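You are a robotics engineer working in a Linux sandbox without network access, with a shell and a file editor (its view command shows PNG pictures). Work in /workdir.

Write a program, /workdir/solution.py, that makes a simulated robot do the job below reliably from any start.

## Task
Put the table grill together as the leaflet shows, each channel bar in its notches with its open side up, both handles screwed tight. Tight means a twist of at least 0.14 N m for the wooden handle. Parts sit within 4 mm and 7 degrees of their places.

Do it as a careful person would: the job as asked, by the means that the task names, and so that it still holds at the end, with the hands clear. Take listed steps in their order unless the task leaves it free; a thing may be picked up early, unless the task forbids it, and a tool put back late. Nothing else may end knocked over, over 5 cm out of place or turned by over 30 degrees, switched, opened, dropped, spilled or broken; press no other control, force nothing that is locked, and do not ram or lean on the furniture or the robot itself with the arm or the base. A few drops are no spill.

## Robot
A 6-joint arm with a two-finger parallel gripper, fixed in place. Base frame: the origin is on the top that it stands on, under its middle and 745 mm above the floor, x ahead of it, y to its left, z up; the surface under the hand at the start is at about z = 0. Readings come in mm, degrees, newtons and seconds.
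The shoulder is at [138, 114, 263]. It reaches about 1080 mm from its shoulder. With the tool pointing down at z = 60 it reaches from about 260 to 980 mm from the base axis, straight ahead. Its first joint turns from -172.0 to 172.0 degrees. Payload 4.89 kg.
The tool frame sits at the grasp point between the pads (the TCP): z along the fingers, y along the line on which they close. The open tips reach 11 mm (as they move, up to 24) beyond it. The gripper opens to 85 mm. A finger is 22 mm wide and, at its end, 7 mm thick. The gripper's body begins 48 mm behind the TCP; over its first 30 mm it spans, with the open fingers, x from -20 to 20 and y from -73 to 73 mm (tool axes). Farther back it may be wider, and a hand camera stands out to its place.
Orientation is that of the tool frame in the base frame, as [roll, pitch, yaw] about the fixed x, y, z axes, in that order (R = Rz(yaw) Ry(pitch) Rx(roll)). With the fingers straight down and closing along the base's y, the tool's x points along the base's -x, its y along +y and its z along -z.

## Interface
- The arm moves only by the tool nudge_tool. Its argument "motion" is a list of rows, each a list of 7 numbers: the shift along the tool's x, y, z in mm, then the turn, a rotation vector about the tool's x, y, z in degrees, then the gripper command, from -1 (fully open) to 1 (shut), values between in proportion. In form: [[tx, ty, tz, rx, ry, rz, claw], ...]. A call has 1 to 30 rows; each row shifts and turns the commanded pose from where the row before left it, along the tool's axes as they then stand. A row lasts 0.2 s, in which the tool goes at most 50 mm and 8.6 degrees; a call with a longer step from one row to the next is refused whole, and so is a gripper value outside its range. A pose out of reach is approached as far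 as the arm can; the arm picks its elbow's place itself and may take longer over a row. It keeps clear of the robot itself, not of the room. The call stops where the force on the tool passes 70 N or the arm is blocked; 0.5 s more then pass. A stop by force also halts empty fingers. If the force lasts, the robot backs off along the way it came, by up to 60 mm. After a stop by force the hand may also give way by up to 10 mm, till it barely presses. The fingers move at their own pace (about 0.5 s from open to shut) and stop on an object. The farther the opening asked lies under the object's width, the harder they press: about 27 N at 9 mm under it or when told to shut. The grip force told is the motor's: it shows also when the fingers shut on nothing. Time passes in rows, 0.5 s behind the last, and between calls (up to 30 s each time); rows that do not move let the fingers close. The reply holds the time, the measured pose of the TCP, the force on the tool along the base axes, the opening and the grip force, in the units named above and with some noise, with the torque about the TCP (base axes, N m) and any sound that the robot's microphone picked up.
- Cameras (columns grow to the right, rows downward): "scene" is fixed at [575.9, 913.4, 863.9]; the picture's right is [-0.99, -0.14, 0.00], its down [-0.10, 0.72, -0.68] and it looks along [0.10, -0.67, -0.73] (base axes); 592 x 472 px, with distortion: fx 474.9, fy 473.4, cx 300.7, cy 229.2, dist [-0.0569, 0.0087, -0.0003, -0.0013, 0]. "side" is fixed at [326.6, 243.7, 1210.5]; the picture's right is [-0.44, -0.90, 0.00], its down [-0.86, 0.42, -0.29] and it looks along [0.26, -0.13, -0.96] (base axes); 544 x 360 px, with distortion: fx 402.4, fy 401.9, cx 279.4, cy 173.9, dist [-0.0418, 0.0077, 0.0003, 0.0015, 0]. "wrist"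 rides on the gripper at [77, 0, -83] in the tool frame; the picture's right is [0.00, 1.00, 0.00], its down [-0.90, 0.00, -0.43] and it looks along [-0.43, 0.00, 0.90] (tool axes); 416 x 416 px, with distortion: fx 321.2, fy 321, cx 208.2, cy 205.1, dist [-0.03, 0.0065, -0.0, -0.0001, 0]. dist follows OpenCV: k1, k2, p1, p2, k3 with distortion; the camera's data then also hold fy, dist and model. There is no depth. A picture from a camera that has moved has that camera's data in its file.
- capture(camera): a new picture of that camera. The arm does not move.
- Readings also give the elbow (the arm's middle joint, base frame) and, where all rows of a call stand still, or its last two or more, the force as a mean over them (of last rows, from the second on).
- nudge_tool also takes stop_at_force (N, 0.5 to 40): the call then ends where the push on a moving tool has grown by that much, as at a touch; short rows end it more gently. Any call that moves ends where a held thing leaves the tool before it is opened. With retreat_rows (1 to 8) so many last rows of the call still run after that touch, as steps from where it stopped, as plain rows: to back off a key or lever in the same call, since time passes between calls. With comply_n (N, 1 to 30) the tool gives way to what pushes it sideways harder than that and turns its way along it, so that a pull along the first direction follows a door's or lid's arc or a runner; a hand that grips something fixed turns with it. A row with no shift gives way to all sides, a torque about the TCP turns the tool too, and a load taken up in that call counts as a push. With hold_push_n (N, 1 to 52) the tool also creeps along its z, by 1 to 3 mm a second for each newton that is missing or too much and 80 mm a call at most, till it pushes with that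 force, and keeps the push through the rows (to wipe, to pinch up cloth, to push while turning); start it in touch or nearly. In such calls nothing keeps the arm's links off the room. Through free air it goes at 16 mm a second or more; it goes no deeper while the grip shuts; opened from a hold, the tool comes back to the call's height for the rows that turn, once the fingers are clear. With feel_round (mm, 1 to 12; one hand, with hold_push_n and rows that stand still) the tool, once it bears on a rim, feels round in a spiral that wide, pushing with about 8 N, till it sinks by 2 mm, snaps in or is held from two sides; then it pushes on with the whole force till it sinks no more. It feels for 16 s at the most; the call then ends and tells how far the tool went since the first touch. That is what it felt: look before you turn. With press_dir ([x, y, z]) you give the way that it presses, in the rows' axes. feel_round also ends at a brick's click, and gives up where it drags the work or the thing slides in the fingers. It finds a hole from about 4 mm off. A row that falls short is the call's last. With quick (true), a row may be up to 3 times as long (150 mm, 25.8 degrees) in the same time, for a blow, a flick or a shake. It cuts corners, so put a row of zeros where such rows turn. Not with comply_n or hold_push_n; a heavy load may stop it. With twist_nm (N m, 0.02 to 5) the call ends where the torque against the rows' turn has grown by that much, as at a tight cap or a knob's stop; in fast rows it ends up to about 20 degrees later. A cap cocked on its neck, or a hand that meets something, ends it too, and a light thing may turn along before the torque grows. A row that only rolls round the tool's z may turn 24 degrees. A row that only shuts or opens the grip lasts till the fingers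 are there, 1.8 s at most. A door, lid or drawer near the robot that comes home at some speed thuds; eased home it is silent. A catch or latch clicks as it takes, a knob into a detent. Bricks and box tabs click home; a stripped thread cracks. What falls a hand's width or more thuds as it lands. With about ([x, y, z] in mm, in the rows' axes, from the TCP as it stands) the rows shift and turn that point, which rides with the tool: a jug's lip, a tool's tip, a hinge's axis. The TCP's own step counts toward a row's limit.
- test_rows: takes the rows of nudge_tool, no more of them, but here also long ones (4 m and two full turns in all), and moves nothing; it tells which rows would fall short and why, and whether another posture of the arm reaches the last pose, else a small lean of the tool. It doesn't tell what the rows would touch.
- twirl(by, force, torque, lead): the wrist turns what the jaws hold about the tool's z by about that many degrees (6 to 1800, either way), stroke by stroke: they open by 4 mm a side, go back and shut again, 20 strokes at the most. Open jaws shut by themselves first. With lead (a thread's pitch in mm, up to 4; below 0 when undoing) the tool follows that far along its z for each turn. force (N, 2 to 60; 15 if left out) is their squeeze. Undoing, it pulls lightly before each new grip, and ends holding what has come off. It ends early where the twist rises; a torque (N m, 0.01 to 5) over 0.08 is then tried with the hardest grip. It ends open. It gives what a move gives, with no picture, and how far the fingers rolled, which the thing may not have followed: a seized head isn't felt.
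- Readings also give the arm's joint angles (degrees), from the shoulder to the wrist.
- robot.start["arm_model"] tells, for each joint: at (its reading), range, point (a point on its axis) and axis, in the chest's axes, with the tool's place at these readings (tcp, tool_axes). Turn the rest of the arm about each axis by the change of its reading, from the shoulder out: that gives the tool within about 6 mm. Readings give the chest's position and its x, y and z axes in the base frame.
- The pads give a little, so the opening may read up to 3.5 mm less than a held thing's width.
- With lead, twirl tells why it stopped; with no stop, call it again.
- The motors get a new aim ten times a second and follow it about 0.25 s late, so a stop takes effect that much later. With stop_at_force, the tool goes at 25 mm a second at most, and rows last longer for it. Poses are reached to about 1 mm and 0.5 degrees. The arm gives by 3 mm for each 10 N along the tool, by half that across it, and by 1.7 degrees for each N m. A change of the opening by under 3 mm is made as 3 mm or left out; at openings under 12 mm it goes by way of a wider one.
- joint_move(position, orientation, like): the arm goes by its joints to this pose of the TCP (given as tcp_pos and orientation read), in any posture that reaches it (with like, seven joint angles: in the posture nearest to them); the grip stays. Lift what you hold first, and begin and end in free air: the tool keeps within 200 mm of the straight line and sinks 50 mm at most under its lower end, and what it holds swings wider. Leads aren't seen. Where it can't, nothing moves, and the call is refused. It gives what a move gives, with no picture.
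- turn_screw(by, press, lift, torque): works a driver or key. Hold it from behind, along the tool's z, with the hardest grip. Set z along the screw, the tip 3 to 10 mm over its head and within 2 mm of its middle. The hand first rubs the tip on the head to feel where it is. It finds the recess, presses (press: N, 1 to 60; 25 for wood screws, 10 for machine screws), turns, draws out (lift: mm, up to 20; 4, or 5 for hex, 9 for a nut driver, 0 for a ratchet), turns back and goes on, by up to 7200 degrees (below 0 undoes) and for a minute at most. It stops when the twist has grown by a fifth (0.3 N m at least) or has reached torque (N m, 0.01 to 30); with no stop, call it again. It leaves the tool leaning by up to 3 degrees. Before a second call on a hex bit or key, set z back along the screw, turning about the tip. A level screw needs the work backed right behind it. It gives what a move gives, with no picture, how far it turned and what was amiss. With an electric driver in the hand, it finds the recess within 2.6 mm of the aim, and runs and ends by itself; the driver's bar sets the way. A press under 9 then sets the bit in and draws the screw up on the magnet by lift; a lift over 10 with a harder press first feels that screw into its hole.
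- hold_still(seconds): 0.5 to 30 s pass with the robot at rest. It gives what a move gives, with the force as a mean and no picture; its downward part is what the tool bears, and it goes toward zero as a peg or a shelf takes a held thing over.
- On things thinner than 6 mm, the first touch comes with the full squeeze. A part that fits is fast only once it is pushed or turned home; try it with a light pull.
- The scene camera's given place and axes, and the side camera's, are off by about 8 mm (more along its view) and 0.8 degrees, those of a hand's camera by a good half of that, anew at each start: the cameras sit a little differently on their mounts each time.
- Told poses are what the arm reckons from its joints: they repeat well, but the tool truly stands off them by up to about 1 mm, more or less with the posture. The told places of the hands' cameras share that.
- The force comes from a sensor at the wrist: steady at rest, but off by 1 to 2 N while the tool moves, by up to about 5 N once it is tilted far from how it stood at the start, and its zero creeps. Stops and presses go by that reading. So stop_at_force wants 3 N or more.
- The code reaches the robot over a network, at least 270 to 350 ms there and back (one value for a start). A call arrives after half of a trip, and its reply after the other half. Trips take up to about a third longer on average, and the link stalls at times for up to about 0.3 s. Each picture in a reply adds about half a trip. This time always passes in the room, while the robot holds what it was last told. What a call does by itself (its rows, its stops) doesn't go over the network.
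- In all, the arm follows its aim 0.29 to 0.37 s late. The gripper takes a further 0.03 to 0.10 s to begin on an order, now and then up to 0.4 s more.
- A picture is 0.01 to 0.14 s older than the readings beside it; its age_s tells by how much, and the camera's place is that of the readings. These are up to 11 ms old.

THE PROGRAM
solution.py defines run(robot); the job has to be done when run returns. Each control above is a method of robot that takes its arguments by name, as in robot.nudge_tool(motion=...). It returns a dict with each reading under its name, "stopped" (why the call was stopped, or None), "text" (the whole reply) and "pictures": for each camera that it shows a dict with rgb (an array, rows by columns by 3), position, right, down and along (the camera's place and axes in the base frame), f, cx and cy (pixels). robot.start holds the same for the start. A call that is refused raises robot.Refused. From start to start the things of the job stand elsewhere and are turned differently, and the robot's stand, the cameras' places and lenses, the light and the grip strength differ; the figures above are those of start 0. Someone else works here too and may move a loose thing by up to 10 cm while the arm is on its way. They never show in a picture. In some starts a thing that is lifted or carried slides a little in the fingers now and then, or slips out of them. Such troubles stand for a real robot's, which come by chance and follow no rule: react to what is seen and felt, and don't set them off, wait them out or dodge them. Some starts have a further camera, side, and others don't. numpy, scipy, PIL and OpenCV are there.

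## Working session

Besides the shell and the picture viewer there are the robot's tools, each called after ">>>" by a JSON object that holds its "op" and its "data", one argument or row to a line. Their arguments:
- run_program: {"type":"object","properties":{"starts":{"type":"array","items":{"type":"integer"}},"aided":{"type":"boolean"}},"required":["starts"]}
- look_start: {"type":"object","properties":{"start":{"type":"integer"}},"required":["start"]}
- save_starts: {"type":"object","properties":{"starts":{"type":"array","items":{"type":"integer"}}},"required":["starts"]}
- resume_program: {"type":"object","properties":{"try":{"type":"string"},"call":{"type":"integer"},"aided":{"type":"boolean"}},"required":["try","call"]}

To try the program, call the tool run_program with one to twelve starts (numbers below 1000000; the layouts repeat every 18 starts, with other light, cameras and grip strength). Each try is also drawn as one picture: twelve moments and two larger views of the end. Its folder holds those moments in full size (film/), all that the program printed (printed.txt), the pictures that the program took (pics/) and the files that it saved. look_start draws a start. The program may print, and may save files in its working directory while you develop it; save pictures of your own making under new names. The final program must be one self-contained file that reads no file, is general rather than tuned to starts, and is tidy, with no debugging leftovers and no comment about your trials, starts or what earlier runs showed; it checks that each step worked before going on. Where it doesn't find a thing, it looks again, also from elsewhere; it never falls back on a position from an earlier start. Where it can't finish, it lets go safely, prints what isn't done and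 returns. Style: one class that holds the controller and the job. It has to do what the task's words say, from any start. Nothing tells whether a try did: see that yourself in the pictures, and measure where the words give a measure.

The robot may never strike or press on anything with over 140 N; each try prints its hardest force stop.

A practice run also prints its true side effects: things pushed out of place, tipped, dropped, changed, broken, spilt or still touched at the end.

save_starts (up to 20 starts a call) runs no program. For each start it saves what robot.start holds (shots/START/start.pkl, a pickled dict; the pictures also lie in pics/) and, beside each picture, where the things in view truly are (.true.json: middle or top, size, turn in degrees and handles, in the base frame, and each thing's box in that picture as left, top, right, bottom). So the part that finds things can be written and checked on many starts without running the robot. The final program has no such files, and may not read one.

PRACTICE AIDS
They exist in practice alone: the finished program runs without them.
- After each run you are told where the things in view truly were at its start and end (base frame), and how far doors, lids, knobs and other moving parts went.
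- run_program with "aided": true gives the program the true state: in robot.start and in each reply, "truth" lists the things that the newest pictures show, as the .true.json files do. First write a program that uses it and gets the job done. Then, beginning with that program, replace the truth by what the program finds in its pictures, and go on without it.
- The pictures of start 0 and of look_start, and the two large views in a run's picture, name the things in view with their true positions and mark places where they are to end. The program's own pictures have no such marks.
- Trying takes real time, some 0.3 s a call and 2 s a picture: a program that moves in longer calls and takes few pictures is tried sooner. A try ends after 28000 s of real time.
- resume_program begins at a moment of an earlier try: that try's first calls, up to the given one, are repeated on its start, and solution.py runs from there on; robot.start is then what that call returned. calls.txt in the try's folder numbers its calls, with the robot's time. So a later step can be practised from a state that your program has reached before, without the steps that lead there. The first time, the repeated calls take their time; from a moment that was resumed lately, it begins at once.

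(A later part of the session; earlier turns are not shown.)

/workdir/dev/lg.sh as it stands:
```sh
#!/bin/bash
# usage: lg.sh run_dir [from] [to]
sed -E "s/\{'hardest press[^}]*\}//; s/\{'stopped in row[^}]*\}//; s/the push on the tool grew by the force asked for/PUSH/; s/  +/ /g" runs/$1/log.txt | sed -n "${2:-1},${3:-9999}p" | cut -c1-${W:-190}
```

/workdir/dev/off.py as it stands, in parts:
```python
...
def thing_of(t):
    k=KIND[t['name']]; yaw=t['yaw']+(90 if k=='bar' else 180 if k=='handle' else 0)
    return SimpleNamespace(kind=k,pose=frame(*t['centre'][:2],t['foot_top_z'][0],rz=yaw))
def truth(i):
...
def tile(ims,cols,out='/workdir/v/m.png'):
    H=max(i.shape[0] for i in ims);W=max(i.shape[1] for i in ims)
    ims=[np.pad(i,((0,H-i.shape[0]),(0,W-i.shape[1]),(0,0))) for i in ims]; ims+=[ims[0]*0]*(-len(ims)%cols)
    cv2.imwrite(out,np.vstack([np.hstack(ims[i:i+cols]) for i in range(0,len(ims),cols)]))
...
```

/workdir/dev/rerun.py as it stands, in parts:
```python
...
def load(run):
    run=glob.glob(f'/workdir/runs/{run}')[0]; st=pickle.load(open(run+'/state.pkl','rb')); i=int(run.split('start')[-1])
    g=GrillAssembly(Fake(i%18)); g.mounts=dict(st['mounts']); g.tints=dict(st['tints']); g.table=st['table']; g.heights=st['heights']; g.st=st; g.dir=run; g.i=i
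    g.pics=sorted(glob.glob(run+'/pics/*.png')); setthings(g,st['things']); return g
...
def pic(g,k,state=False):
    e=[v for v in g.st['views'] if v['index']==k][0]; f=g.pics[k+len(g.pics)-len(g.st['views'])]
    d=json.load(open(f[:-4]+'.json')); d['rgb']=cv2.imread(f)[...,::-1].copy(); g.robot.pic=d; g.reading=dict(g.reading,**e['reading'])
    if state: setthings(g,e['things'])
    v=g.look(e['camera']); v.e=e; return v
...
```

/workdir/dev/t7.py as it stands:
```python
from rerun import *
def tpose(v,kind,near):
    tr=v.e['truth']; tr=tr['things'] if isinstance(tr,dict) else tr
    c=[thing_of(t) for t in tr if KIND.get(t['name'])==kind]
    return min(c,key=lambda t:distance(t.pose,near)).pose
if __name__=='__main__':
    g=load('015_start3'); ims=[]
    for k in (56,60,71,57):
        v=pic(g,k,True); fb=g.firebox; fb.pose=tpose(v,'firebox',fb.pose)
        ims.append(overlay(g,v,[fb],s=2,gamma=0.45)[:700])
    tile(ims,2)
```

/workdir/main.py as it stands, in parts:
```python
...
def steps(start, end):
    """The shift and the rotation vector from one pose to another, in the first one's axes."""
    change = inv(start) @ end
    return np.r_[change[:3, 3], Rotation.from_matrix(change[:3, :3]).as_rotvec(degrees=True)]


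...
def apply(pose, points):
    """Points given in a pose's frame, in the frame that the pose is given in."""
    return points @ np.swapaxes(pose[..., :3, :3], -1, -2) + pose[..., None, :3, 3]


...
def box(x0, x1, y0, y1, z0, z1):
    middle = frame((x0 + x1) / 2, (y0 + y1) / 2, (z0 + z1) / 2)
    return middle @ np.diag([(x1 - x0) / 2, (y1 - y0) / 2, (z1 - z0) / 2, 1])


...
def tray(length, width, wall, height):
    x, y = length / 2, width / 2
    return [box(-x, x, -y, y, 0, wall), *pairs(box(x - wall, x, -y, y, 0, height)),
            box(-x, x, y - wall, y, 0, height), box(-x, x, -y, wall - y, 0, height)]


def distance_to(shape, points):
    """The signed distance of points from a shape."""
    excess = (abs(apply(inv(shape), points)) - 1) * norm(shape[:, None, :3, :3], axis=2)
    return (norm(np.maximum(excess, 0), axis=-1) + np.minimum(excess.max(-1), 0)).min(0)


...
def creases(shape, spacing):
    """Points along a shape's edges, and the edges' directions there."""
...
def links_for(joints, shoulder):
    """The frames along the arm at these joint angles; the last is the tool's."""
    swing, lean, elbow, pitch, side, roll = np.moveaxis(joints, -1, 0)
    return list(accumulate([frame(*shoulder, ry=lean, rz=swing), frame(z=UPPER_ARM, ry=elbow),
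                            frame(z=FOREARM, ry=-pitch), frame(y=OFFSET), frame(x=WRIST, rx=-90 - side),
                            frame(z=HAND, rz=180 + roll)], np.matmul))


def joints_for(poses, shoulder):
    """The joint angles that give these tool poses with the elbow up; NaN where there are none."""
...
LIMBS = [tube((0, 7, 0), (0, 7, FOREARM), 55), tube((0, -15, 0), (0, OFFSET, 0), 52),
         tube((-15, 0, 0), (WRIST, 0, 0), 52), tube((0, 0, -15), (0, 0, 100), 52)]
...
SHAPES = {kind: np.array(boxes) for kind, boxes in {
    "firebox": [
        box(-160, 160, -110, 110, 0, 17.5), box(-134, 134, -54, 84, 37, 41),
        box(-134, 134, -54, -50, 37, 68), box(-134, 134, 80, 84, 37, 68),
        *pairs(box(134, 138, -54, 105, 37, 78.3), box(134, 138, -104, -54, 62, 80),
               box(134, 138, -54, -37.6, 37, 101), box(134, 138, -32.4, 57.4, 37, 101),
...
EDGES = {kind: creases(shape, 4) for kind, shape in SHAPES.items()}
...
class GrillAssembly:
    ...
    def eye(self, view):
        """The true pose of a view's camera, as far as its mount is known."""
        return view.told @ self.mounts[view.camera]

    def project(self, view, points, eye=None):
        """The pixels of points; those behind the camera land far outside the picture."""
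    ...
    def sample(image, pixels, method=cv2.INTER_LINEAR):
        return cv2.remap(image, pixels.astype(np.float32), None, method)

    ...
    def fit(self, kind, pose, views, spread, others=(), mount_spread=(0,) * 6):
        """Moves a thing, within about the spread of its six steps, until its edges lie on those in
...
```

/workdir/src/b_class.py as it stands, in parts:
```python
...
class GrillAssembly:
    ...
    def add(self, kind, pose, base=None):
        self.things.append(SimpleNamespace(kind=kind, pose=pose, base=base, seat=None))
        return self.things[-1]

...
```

View /workdir/v/m.png

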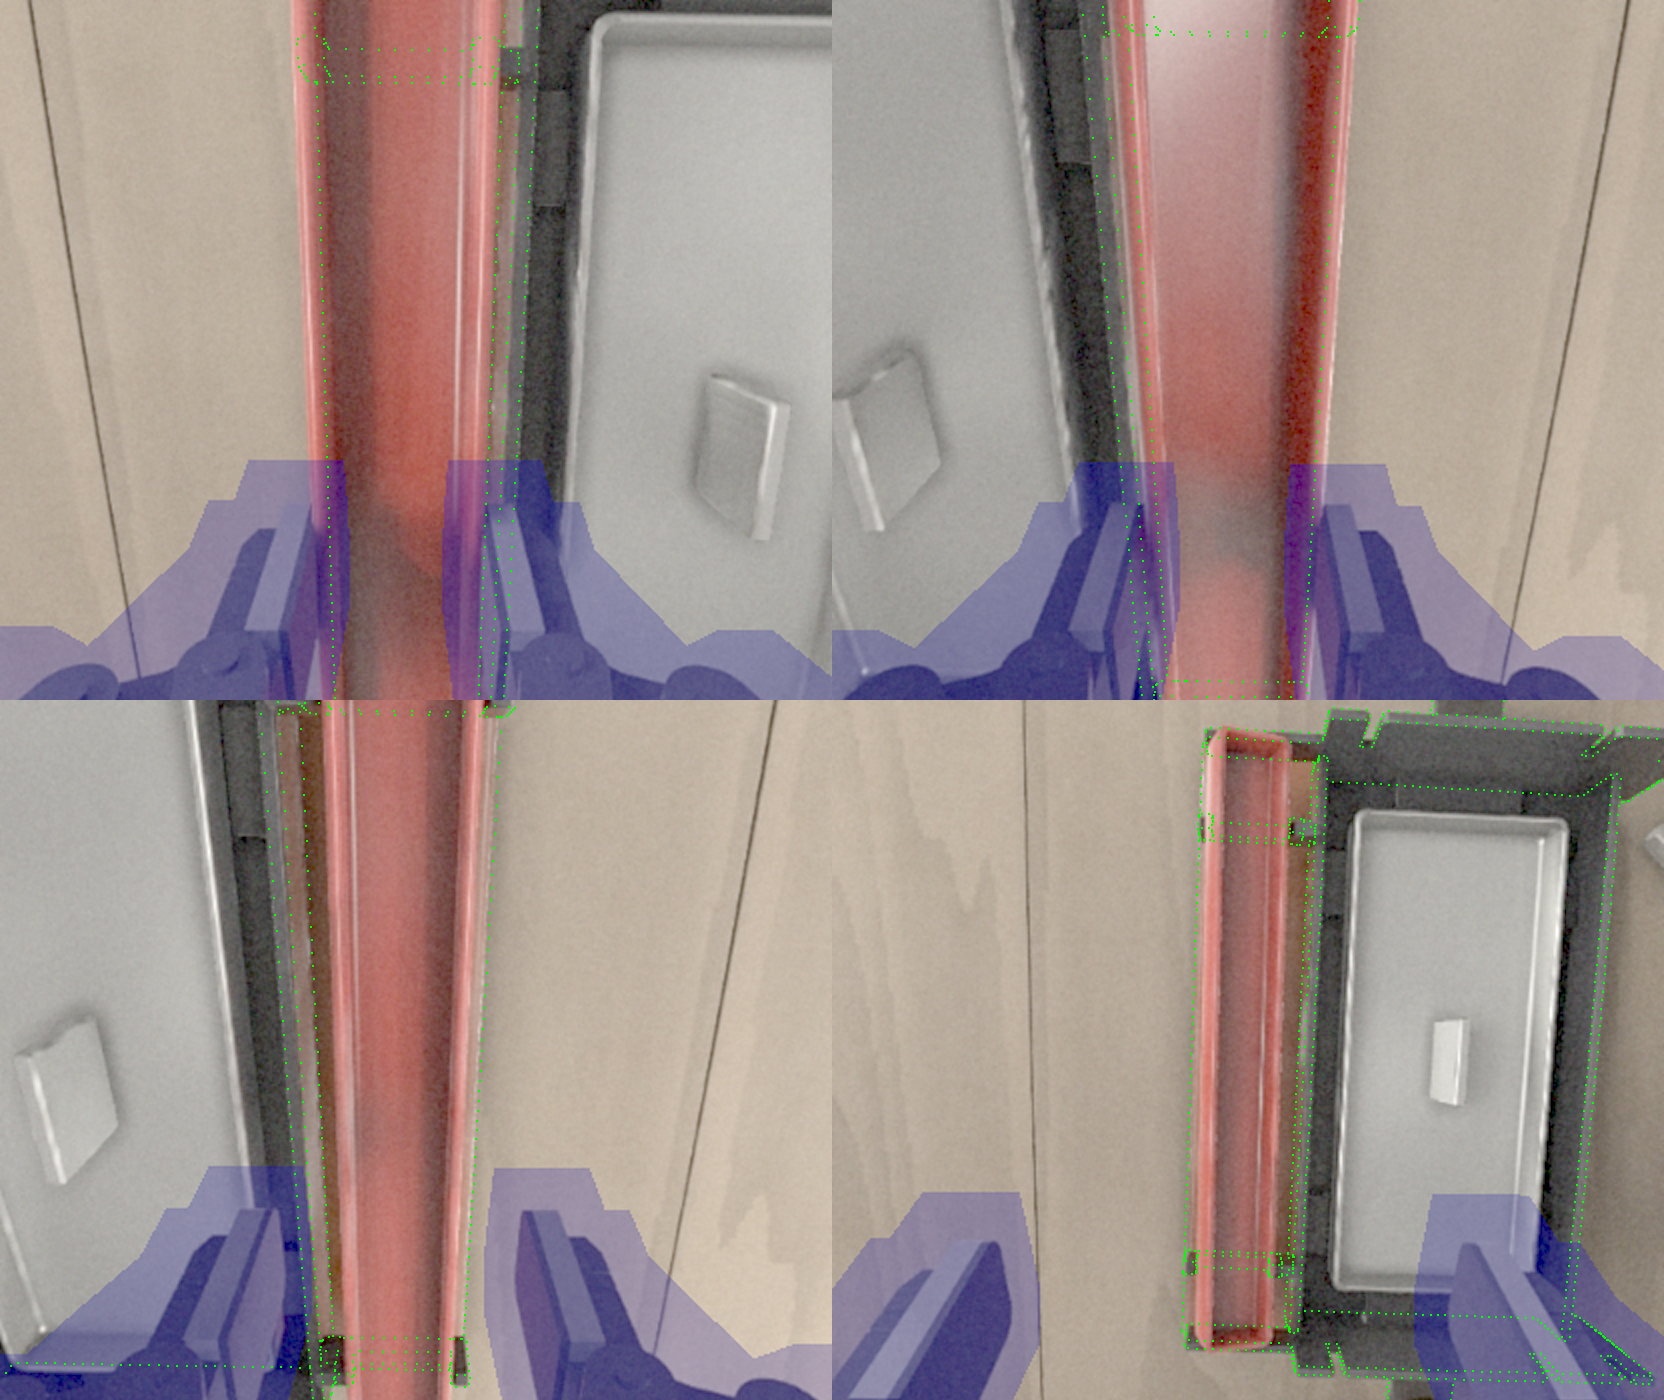

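```bash
cd /workdir && W=420 dev/lg.sh 015_start3 118 255 | grep -v "nudge_tool {} \|FIND\|-> adv\|stop_at_force': 6\|felt False\|locate\|PICK\|INSERT\|shut\|ADVANCE\|plan" | sed -E 's/stopped in row ([0-9]+): the force on the tool changed[^[]*/ROW \1 /' | grep -v "fit firebox" | cut -c1-130 | head -60; cat > dev/t8.py <<'E'
from t7 import *
g=load('015_start3'); ims=[]
fb=g.firebox; v=pic(g,12,True); T=tpose(v,'firebox',fb.pose)
n=[e['index'] for e in g.st['views'] if e['things']][:4]
for k in n:
    v=pic(g,k); x,y=np.meshgrid(np.arange(-150,150,0.4),np.arange(100,-70,-0.4)); P=apply(T,np.dstack([x,y,0*x+41]))
    im=g.sample(v.lens['rgb'],g.project(v,P),cv2.INTER_CUBIC)[...,::-1]; im=np.clip(255*(im/110.)**0.8,0,255).astype(np.uint8).copy()
    for u in range(-150,150,50): cv2.line(im,(int((u+150)/.4),0),(int((u+150)/.4),10),(0,255,0)); cv2.putText(im,str(u),(int((u+150)/.4),22),0,.4,(0,255,0))
    for u in range(-50,100,25): cv2.line(im,(0,int((100-u)/.4)),(10,int((100-u)/.4)),(0,255,0)); cv2.putText(im,str(u),(12,int((100-u)/.4)),0,.4,(0,255,0))
    ims.append(im); print(k,apply(inv(T),g.eye(v)[None,:3,3]))
tile(ims,2)
tr=v.e['truth']; tr=tr['things'] if isinstance(tr,dict) else tr
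print(tr[0])
import pprint
for f in glob.glob('/workdir/shots/3/pics/*scene.true.json'):
    seen=set()
    for t in json.load(open(f))['things']:
        if t['name'] not in seen: seen.add(t['name']); print(t['name'],t['size'],t['foot_top_z'])
E
cd dev && python3 t8.py
```

```text
[167 506s p30] fit pan 1 q=0.53 moved [-1. 1.2 0.1 -0. -0. -0. ] ERR [0.1 1.1 0.1] -0.0 tilt 0
[172 516s p31] fit pan 1 q=0.41 moved [ 0.4 -0.3 0.3 0. 0. 0. ] ERR [0.6 0.8 0.3] 0.0 tilt 0
[181 538s p32] fit pan 1 q=0.53 moved [ 0.1 0. 0.8 -0. 0.3 0.1] ERR [ 1.6 -0.4 1.8] 0.3 tilt 0
[183 542s p32] nudge_tool {'stop_at_force': 5} [479.4, -340.1, 103.9] F [-1.3, 0.4, -2.0] [-0.08, -0.15, -0.02] gap 6.1 
[184 545s p32] nudge_tool {'stop_at_force': 5} ROW 9 [480.1, -339.5, 96.2] F [-0.6, 0.7, -2.7] [-0.13, -0.08, -0.03] gap 6.1 
[184 545s p32] felt True [ 1.2 0.5 14.4] [ 0.1 0.3 -0.3]
[186 549s p32] IS_SEATED pan[ 488.7 -340.1 46.6]
[190 554s p33] fit pan 1 q=0.57 moved [-1.6 -2.2 -0.3 -3.4 -0.5 0.3] ERR [-1.3 -0. 2.2] -0.1 tilt 4
[190 554s p33] -> is_seated False
[193 557s p34] fit pan 1 q=0.53 moved [ 2.4 0. 0.7 -0.2 -0.1 0.1] ERR [ 0.4 -0.4 3.2] -0.1 tilt 4
[199 570s p35] fit pan 1 q=0.61 moved [ 3. -1.3 1.7 -1.3 -0.4 0. ] ERR [ 2.3 -1.2 4.5] -0.1 tilt 4
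[207 590s p36] fit pan 1 q=0.56 moved [ 0.2 0.1 0.8 -0. -0.1 -0.1] ERR [ 1.9 -0.1 5.6] -0.1 tilt 1
[209 594s p36] nudge_tool {'stop_at_force': 5} [487.1, -338.3, 101.2] F [-0.8, 0.1, -2.1] [-0.03, -0.12, 0.0] gap 6.1 
[210 596s p36] nudge_tool {'stop_at_force': 5} ROW 5 [486.0, -338.2, 97.6] F [-0.3, -0.2, -2.5] [0.02, -0.07, 0.0] gap 6.1 
[210 596s p36] felt True [-0.7 -0.1 18.3] [-0. -0.1 0.2]
[212 600s p36] IS_SEATED pan[ 486.1 -338.5 50.4]
[216 605s p37] fit pan 1 q=0.56 moved [-1.1 0.4 -5.1 1. -1.5 0.5] ERR [-1.6 0.9 5.4] 0.5 tilt 0
[216 605s p37] -> is_seated False
[219 608s p38] fit pan 1 q=0.52 moved [ 0.4 -0.3 0.2 0.1 0.2 -0.2] ERR [-0.3 0.7 5.8] 0.3 tilt 0
[224 614s p39] fit pan 1 q=0.60 moved [ 3.3 0.7 -0.6 -0.9 0.6 -0.2] ERR [2.2 1.4 5. ] 0.1 tilt 0
[232 628s p40] fit pan 1 q=0.50 moved [-0.3 0.7 -0.3 0. -1.4 0. ] ERR [2. 1. 4.7] 0.1 tilt 1
[234 633s p40] nudge_tool {'stop_at_force': 5} [487.3, -337.3, 102.7] F [-0.9, -0.5, -2.1] [0.06, -0.13, 0.0] gap 6.1 
[235 635s p40] nudge_tool {'stop_at_force': 5} ROW 6 [487.0, -337.3, 98.6] F [-0.7, -0.3, -2.1] [0.02, -0.07, -0.01] gap 6.1 
[235 635s p40] felt True [ 0.7 0.1 17.8] [ 0.2 -0.2 -0.2]
[237 639s p40] IS_SEATED pan[ 487.8 -338.6 49.6]
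[241 644s p41] fit pan 1 q=0.51 moved [ 0.3 -0.2 -5.1 0.3 -0.7 -0.2] ERR [-0.1 0.2 5.1] 0.3 tilt 0
[241 644s p41] -> is_seated False
[244 647s p42] fit pan 1 q=0.51 moved [ 0.4 -0.3 -0.5 0.3 0.1 -0.1] ERR [ 1. -0. 5.] 0.1 tilt 0
[249 653s p43] fit pan 1 q=0.62 moved [2.4 1.1 0.7 1.6 0.1 0. ] ERR [2. 0.6 5.1] 0.1 tilt 0
[257 668s p44] fit pan 1 q=0.50 moved [ 0.1 0.6 0.2 0. -0.1 -0.1] ERR [ 1.4 -0.1 4.8] 0.0 tilt 0
[259 673s p44] nudge_tool {'stop_at_force': 5} [487.0, -337.7, 102.0] F [-0.6, 0.0, -2.1] [-0.01, -0.09, 0.01] gap 6.1 
[260 675s p44] nudge_tool {'stop_at_force': 5} ROW 6 [486.0, -337.9, 97.6] F [-0.3, 0.1, -2.8] [-0.01, -0.02, 0.0] gap 6.1 
[260 675s p44] felt True [-1.2 0.1 17.2] [ 0.1 -0.5 0.1]
[262 679s p44] IS_SEATED pan[ 486.1 -338.5 49. ]
[266 684s p45] fit pan 1 q=0.50 moved [-0.9 -0.1 -4.9 0.2 -0.3 0.1] ERR [0.4 0.7 4.4] 0.2 tilt 0
[266 684s p45] -> is_seated False
[269 687s p46] fit pan 1 q=0.50 moved [-0.3 -0. 0.2 0.2 -0.1 0.1] ERR [0.6 0.8 5.1] 0.2 tilt 0
[274 693s p47] fit pan 1 q=0.62 moved [ 3.1 1.2 0.7 1.5 -0.2 -0. ] ERR [2.7 1.2 5.2] 0.2 tilt 0
[282 708s p48] fit pan 1 q=0.72 moved [ 0. 0.6 -0.8 0. 0.2 0. ] ERR [2.9 1.4 4.6] 0.3 tilt 0
[284 713s p48] nudge_tool {'stop_at_force': 5} [486.8, -337.1, 104.2] F [-0.5, -0.1, -2.1] [0.02, -0.08, 0.01] gap 6.1 
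[285 715s p48] nudge_tool {'stop_at_force': 5} ROW 5 [486.4, -336.8, 100.9] F [-0.4, 0.2, -2.1] [-0.02, -0.07, 0.01] gap 6.1 
[285 715s p48] felt True [-1.2 0.4 19. ] [-0.2 -0.2 -0.2]
[287 718s p48] IS_SEATED pan[ 485.9 -337.8 51. ]
[291 724s p49] fit pan 1 q=0.55 moved [-4.2 -0.4 -1.7 0.5 0.2 0.4] ERR [-1.4 0.6 5.7] 0.8 tilt 2
[291 724s p49] -> is_seated False
[294 727s p50] fit pan 1 q=0.51 moved [ 0.1 -0.2 0.6 -0. -0. 0. ] ERR [-0.8 0.8 6.5] 0.8 tilt 2
[299 733s p51] fit pan 1 q=0.59 moved [ 1.9 0.7 -0.9 1. 0.7 -0.2] ERR [-0.1 0.9 5.5] 0.6 tilt 2
[307 747s p52] fit pan 1 q=0.65 moved [-0.1 -0.1 0.8 0. 0.3 0.1] ERR [-0.4 -0.4 6.3] 0.5 tilt 1
[309 752s p52] nudge_tool {'stop_at_force': 5} [488.2, -338.3, 102.5] F [0.0, -0.3, -2.2] [0.05, -0.01, -0.01] gap 6.1 
[310 755s p52] nudge_tool {'stop_at_force': 5} ROW 9 [487.5, -338.1, 94.6] F [-0.3, 0.0, -2.1] [0.0, -0.04, 0.01] gap 6.1 
[310 755s p52] felt True [-0.4 0.2 14.4] [-0. 0.1 -0.3]
[312 758s p52] IS_SEATED pan[ 487. -338.2 46.3]
[316 763s p53] fit pan 1 q=0.58 moved [ 0.3 0.1 -3.7 0.3 0.2 0. ] ERR [1.2 0.4 3.1] 0.6 tilt 0
[316 763s p53] -> is_seated True
12 [[ -4.52  -0.81 362.01]]
13 [[156.4   64.05 338.6 ]]
14 [[-136.2   106.35  335.06]]
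15 [[ -91.01 -153.56  306.63]]
{'name': 'table grill firebox', 'centre': [487.0, -324.0, 51.0], 'size': [388.0, 220.0, 101.0], 'yaw': 178.0, 'tilt': 0, 'foot_top_z': [0.0, 101.0]}
table grill firebox [388.0, 220.0, 101.0] [0.0, 101.0]
ember pan [230.0, 100.0, 42.0] [0.0, 42.0]
grease gutter [267.0, 32.0, 18.0] [0.0, 18.0]
notched rail [298.0, 4.0, 34.0] [9.0, 43.0]
wind shield [298.0, 4.0, 81.0] [9.0, 90.0]
channel bar [17.0, 170.0, 16.0] [0.0, 16.0]
wooden handle [28.0, 28.0, 54.0] [0.0, 28.0]
```

View /workdir/v/m.png

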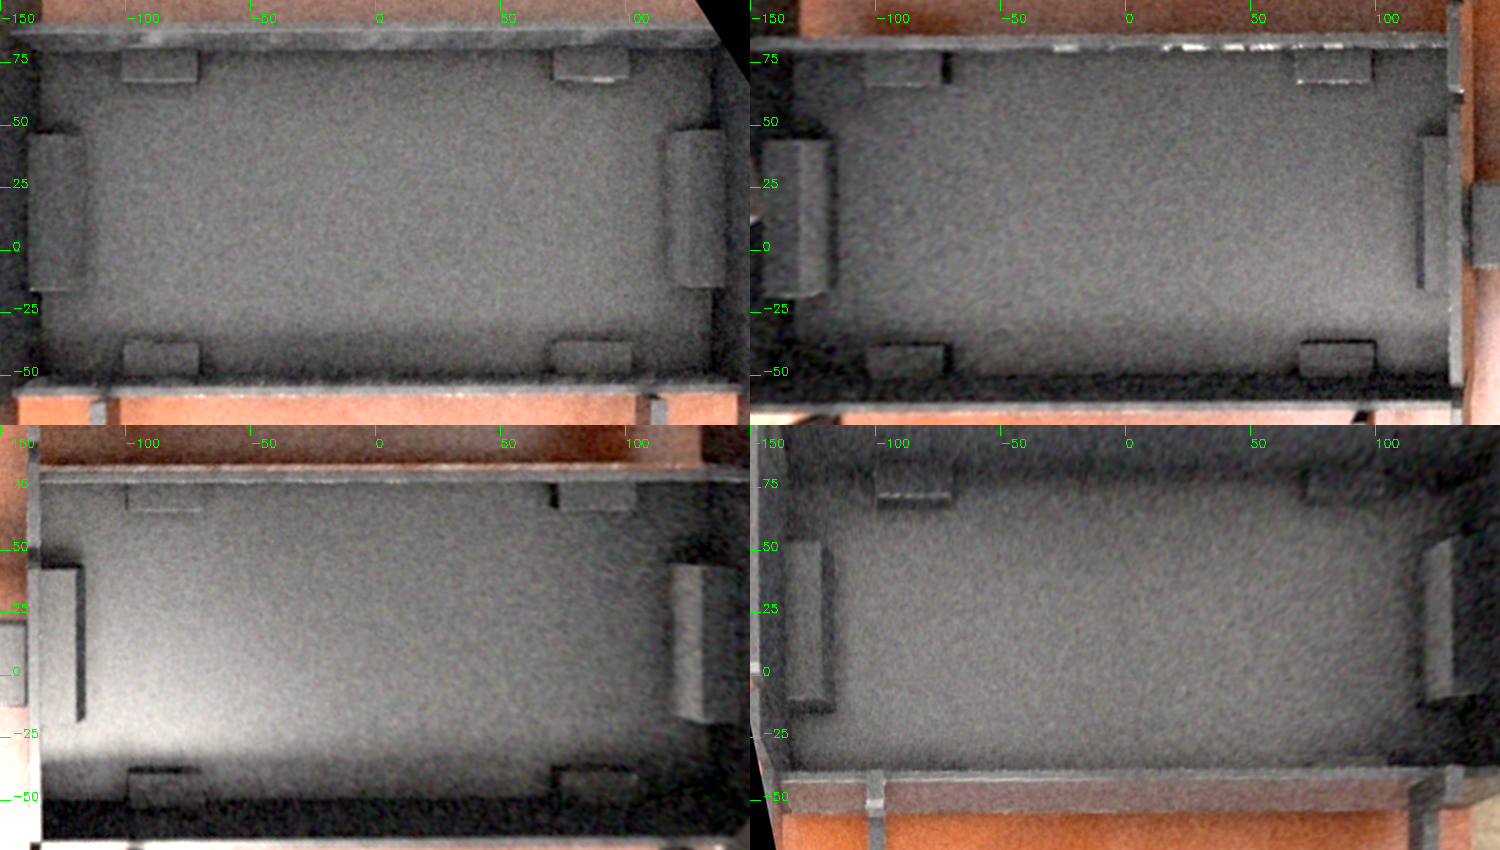

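```bash
cd /workdir && cat > dev/t9.py <<'E'
from t7 import *
import main
g=load('015_start4'); v=pic(g,25,True)
line=[l for l in open(g.dir+'/calls.txt') if l.split()[0].rstrip(':.')=='135']; print(line[0][:200])
q=np.array([-27,53,89,72,87,1.]); T=links_for(q,g.shoulder)[-1]; T[:3,3]=475.9,-47.8,30.4; q=joints_for(T,g.shoulder); print(q)
L=links_for(q,g.shoulder)[1:]
for i,(l,own) in enumerate(zip(L,LIMBS)):
    P=apply(l,own); d=distance_to(SHAPES['firebox'],apply(inv(g.firebox.pose),P)); print(i,'z',P[:,2].min().round(1),'fb',d.min().round(1),own[d.argmin()],apply(inv(g.firebox.pose),P)[d.argmin()])
# pan rim height
for run,ks in (('015_start3',(30,31,37,38,41,42,46,57)),('015_start4',(30,31,41))):
    g=load(run); vs=[pic(g,k) for k in ks]
    for h in (20,22,24,26,28):
        S=np.array([*tray(230,100,2,h),box(-18,18,-3,3,0,42)]); main.SHAPES['pan']=S; main.EDGES['pan']=creases(S,4); out=[]
        for v in vs:
            T=tpose(v,'pan',np.eye(4)); p,q=g.fit('pan',T,[v],[1,1,4,0,0,0.5]); out.append(f'{steps(T,p)[2]:5.1f}/{q:.2f}')
        print(run,h,*out)
E
cd dev && python3 t9.py
```

```text
135 357.0 s nudge_tool

[-27.03  53.65  88.09  71.74  87.03   0.99]
0 z 152.4 fb 89.8 [ 38.89   7.   430.89] [-28.81 -23.14 153.72]
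1 z 158.2 fb 80.8 [52.   84.33  0.  ] [-85.43 -81.12 159.56]
2 z 64.2 fb 4.0 [130.02 -30.02 -30.02] [-93.   -99.41  76.  ]
3 z 30.0 fb 3.8 [36.77 36.77 23.33] [-96.61 -91.43  71.3 ]
015_start3 20   2.8/0.52   1.6/0.50   4.3/0.50   5.8/0.51   2.8/0.57   6.0/0.52   3.9/0.52   3.7/0.58
015_start3 22   0.9/0.52  -0.4/0.49   2.4/0.50   3.9/0.51   0.7/0.57   4.0/0.51   2.4/0.50   1.5/0.57
015_start3 24  -0.7/0.51  -2.4/0.50  -1.2/0.56   1.9/0.52  -1.1/0.56   2.1/0.51   0.4/0.51  -0.7/0.56
015_start3 26  -4.4/0.53  -4.4/0.50  -1.5/0.50  -0.1/0.51  -1.6/0.50   0.1/0.52  -2.1/0.52  -3.0/0.59
015_start3 28  -4.5/0.51  -6.4/0.49  -3.5/0.51  -2.0/0.52  -3.4/0.50  -1.9/0.51  -3.6/0.50  -0.8/0.58
015_start4 20   2.4/0.47   1.1/0.50   1.7/0.49
015_start4 22  -0.7/0.46  -0.9/0.50   0.7/0.53
015_start4 24  -3.3/0.50  -2.9/0.50  -1.3/0.54
015_start4 26  -3.6/0.47  -4.8/0.50  -3.3/0.53
015_start4 28  -5.3/0.47  -6.8/0.50  -5.2/0.53
```

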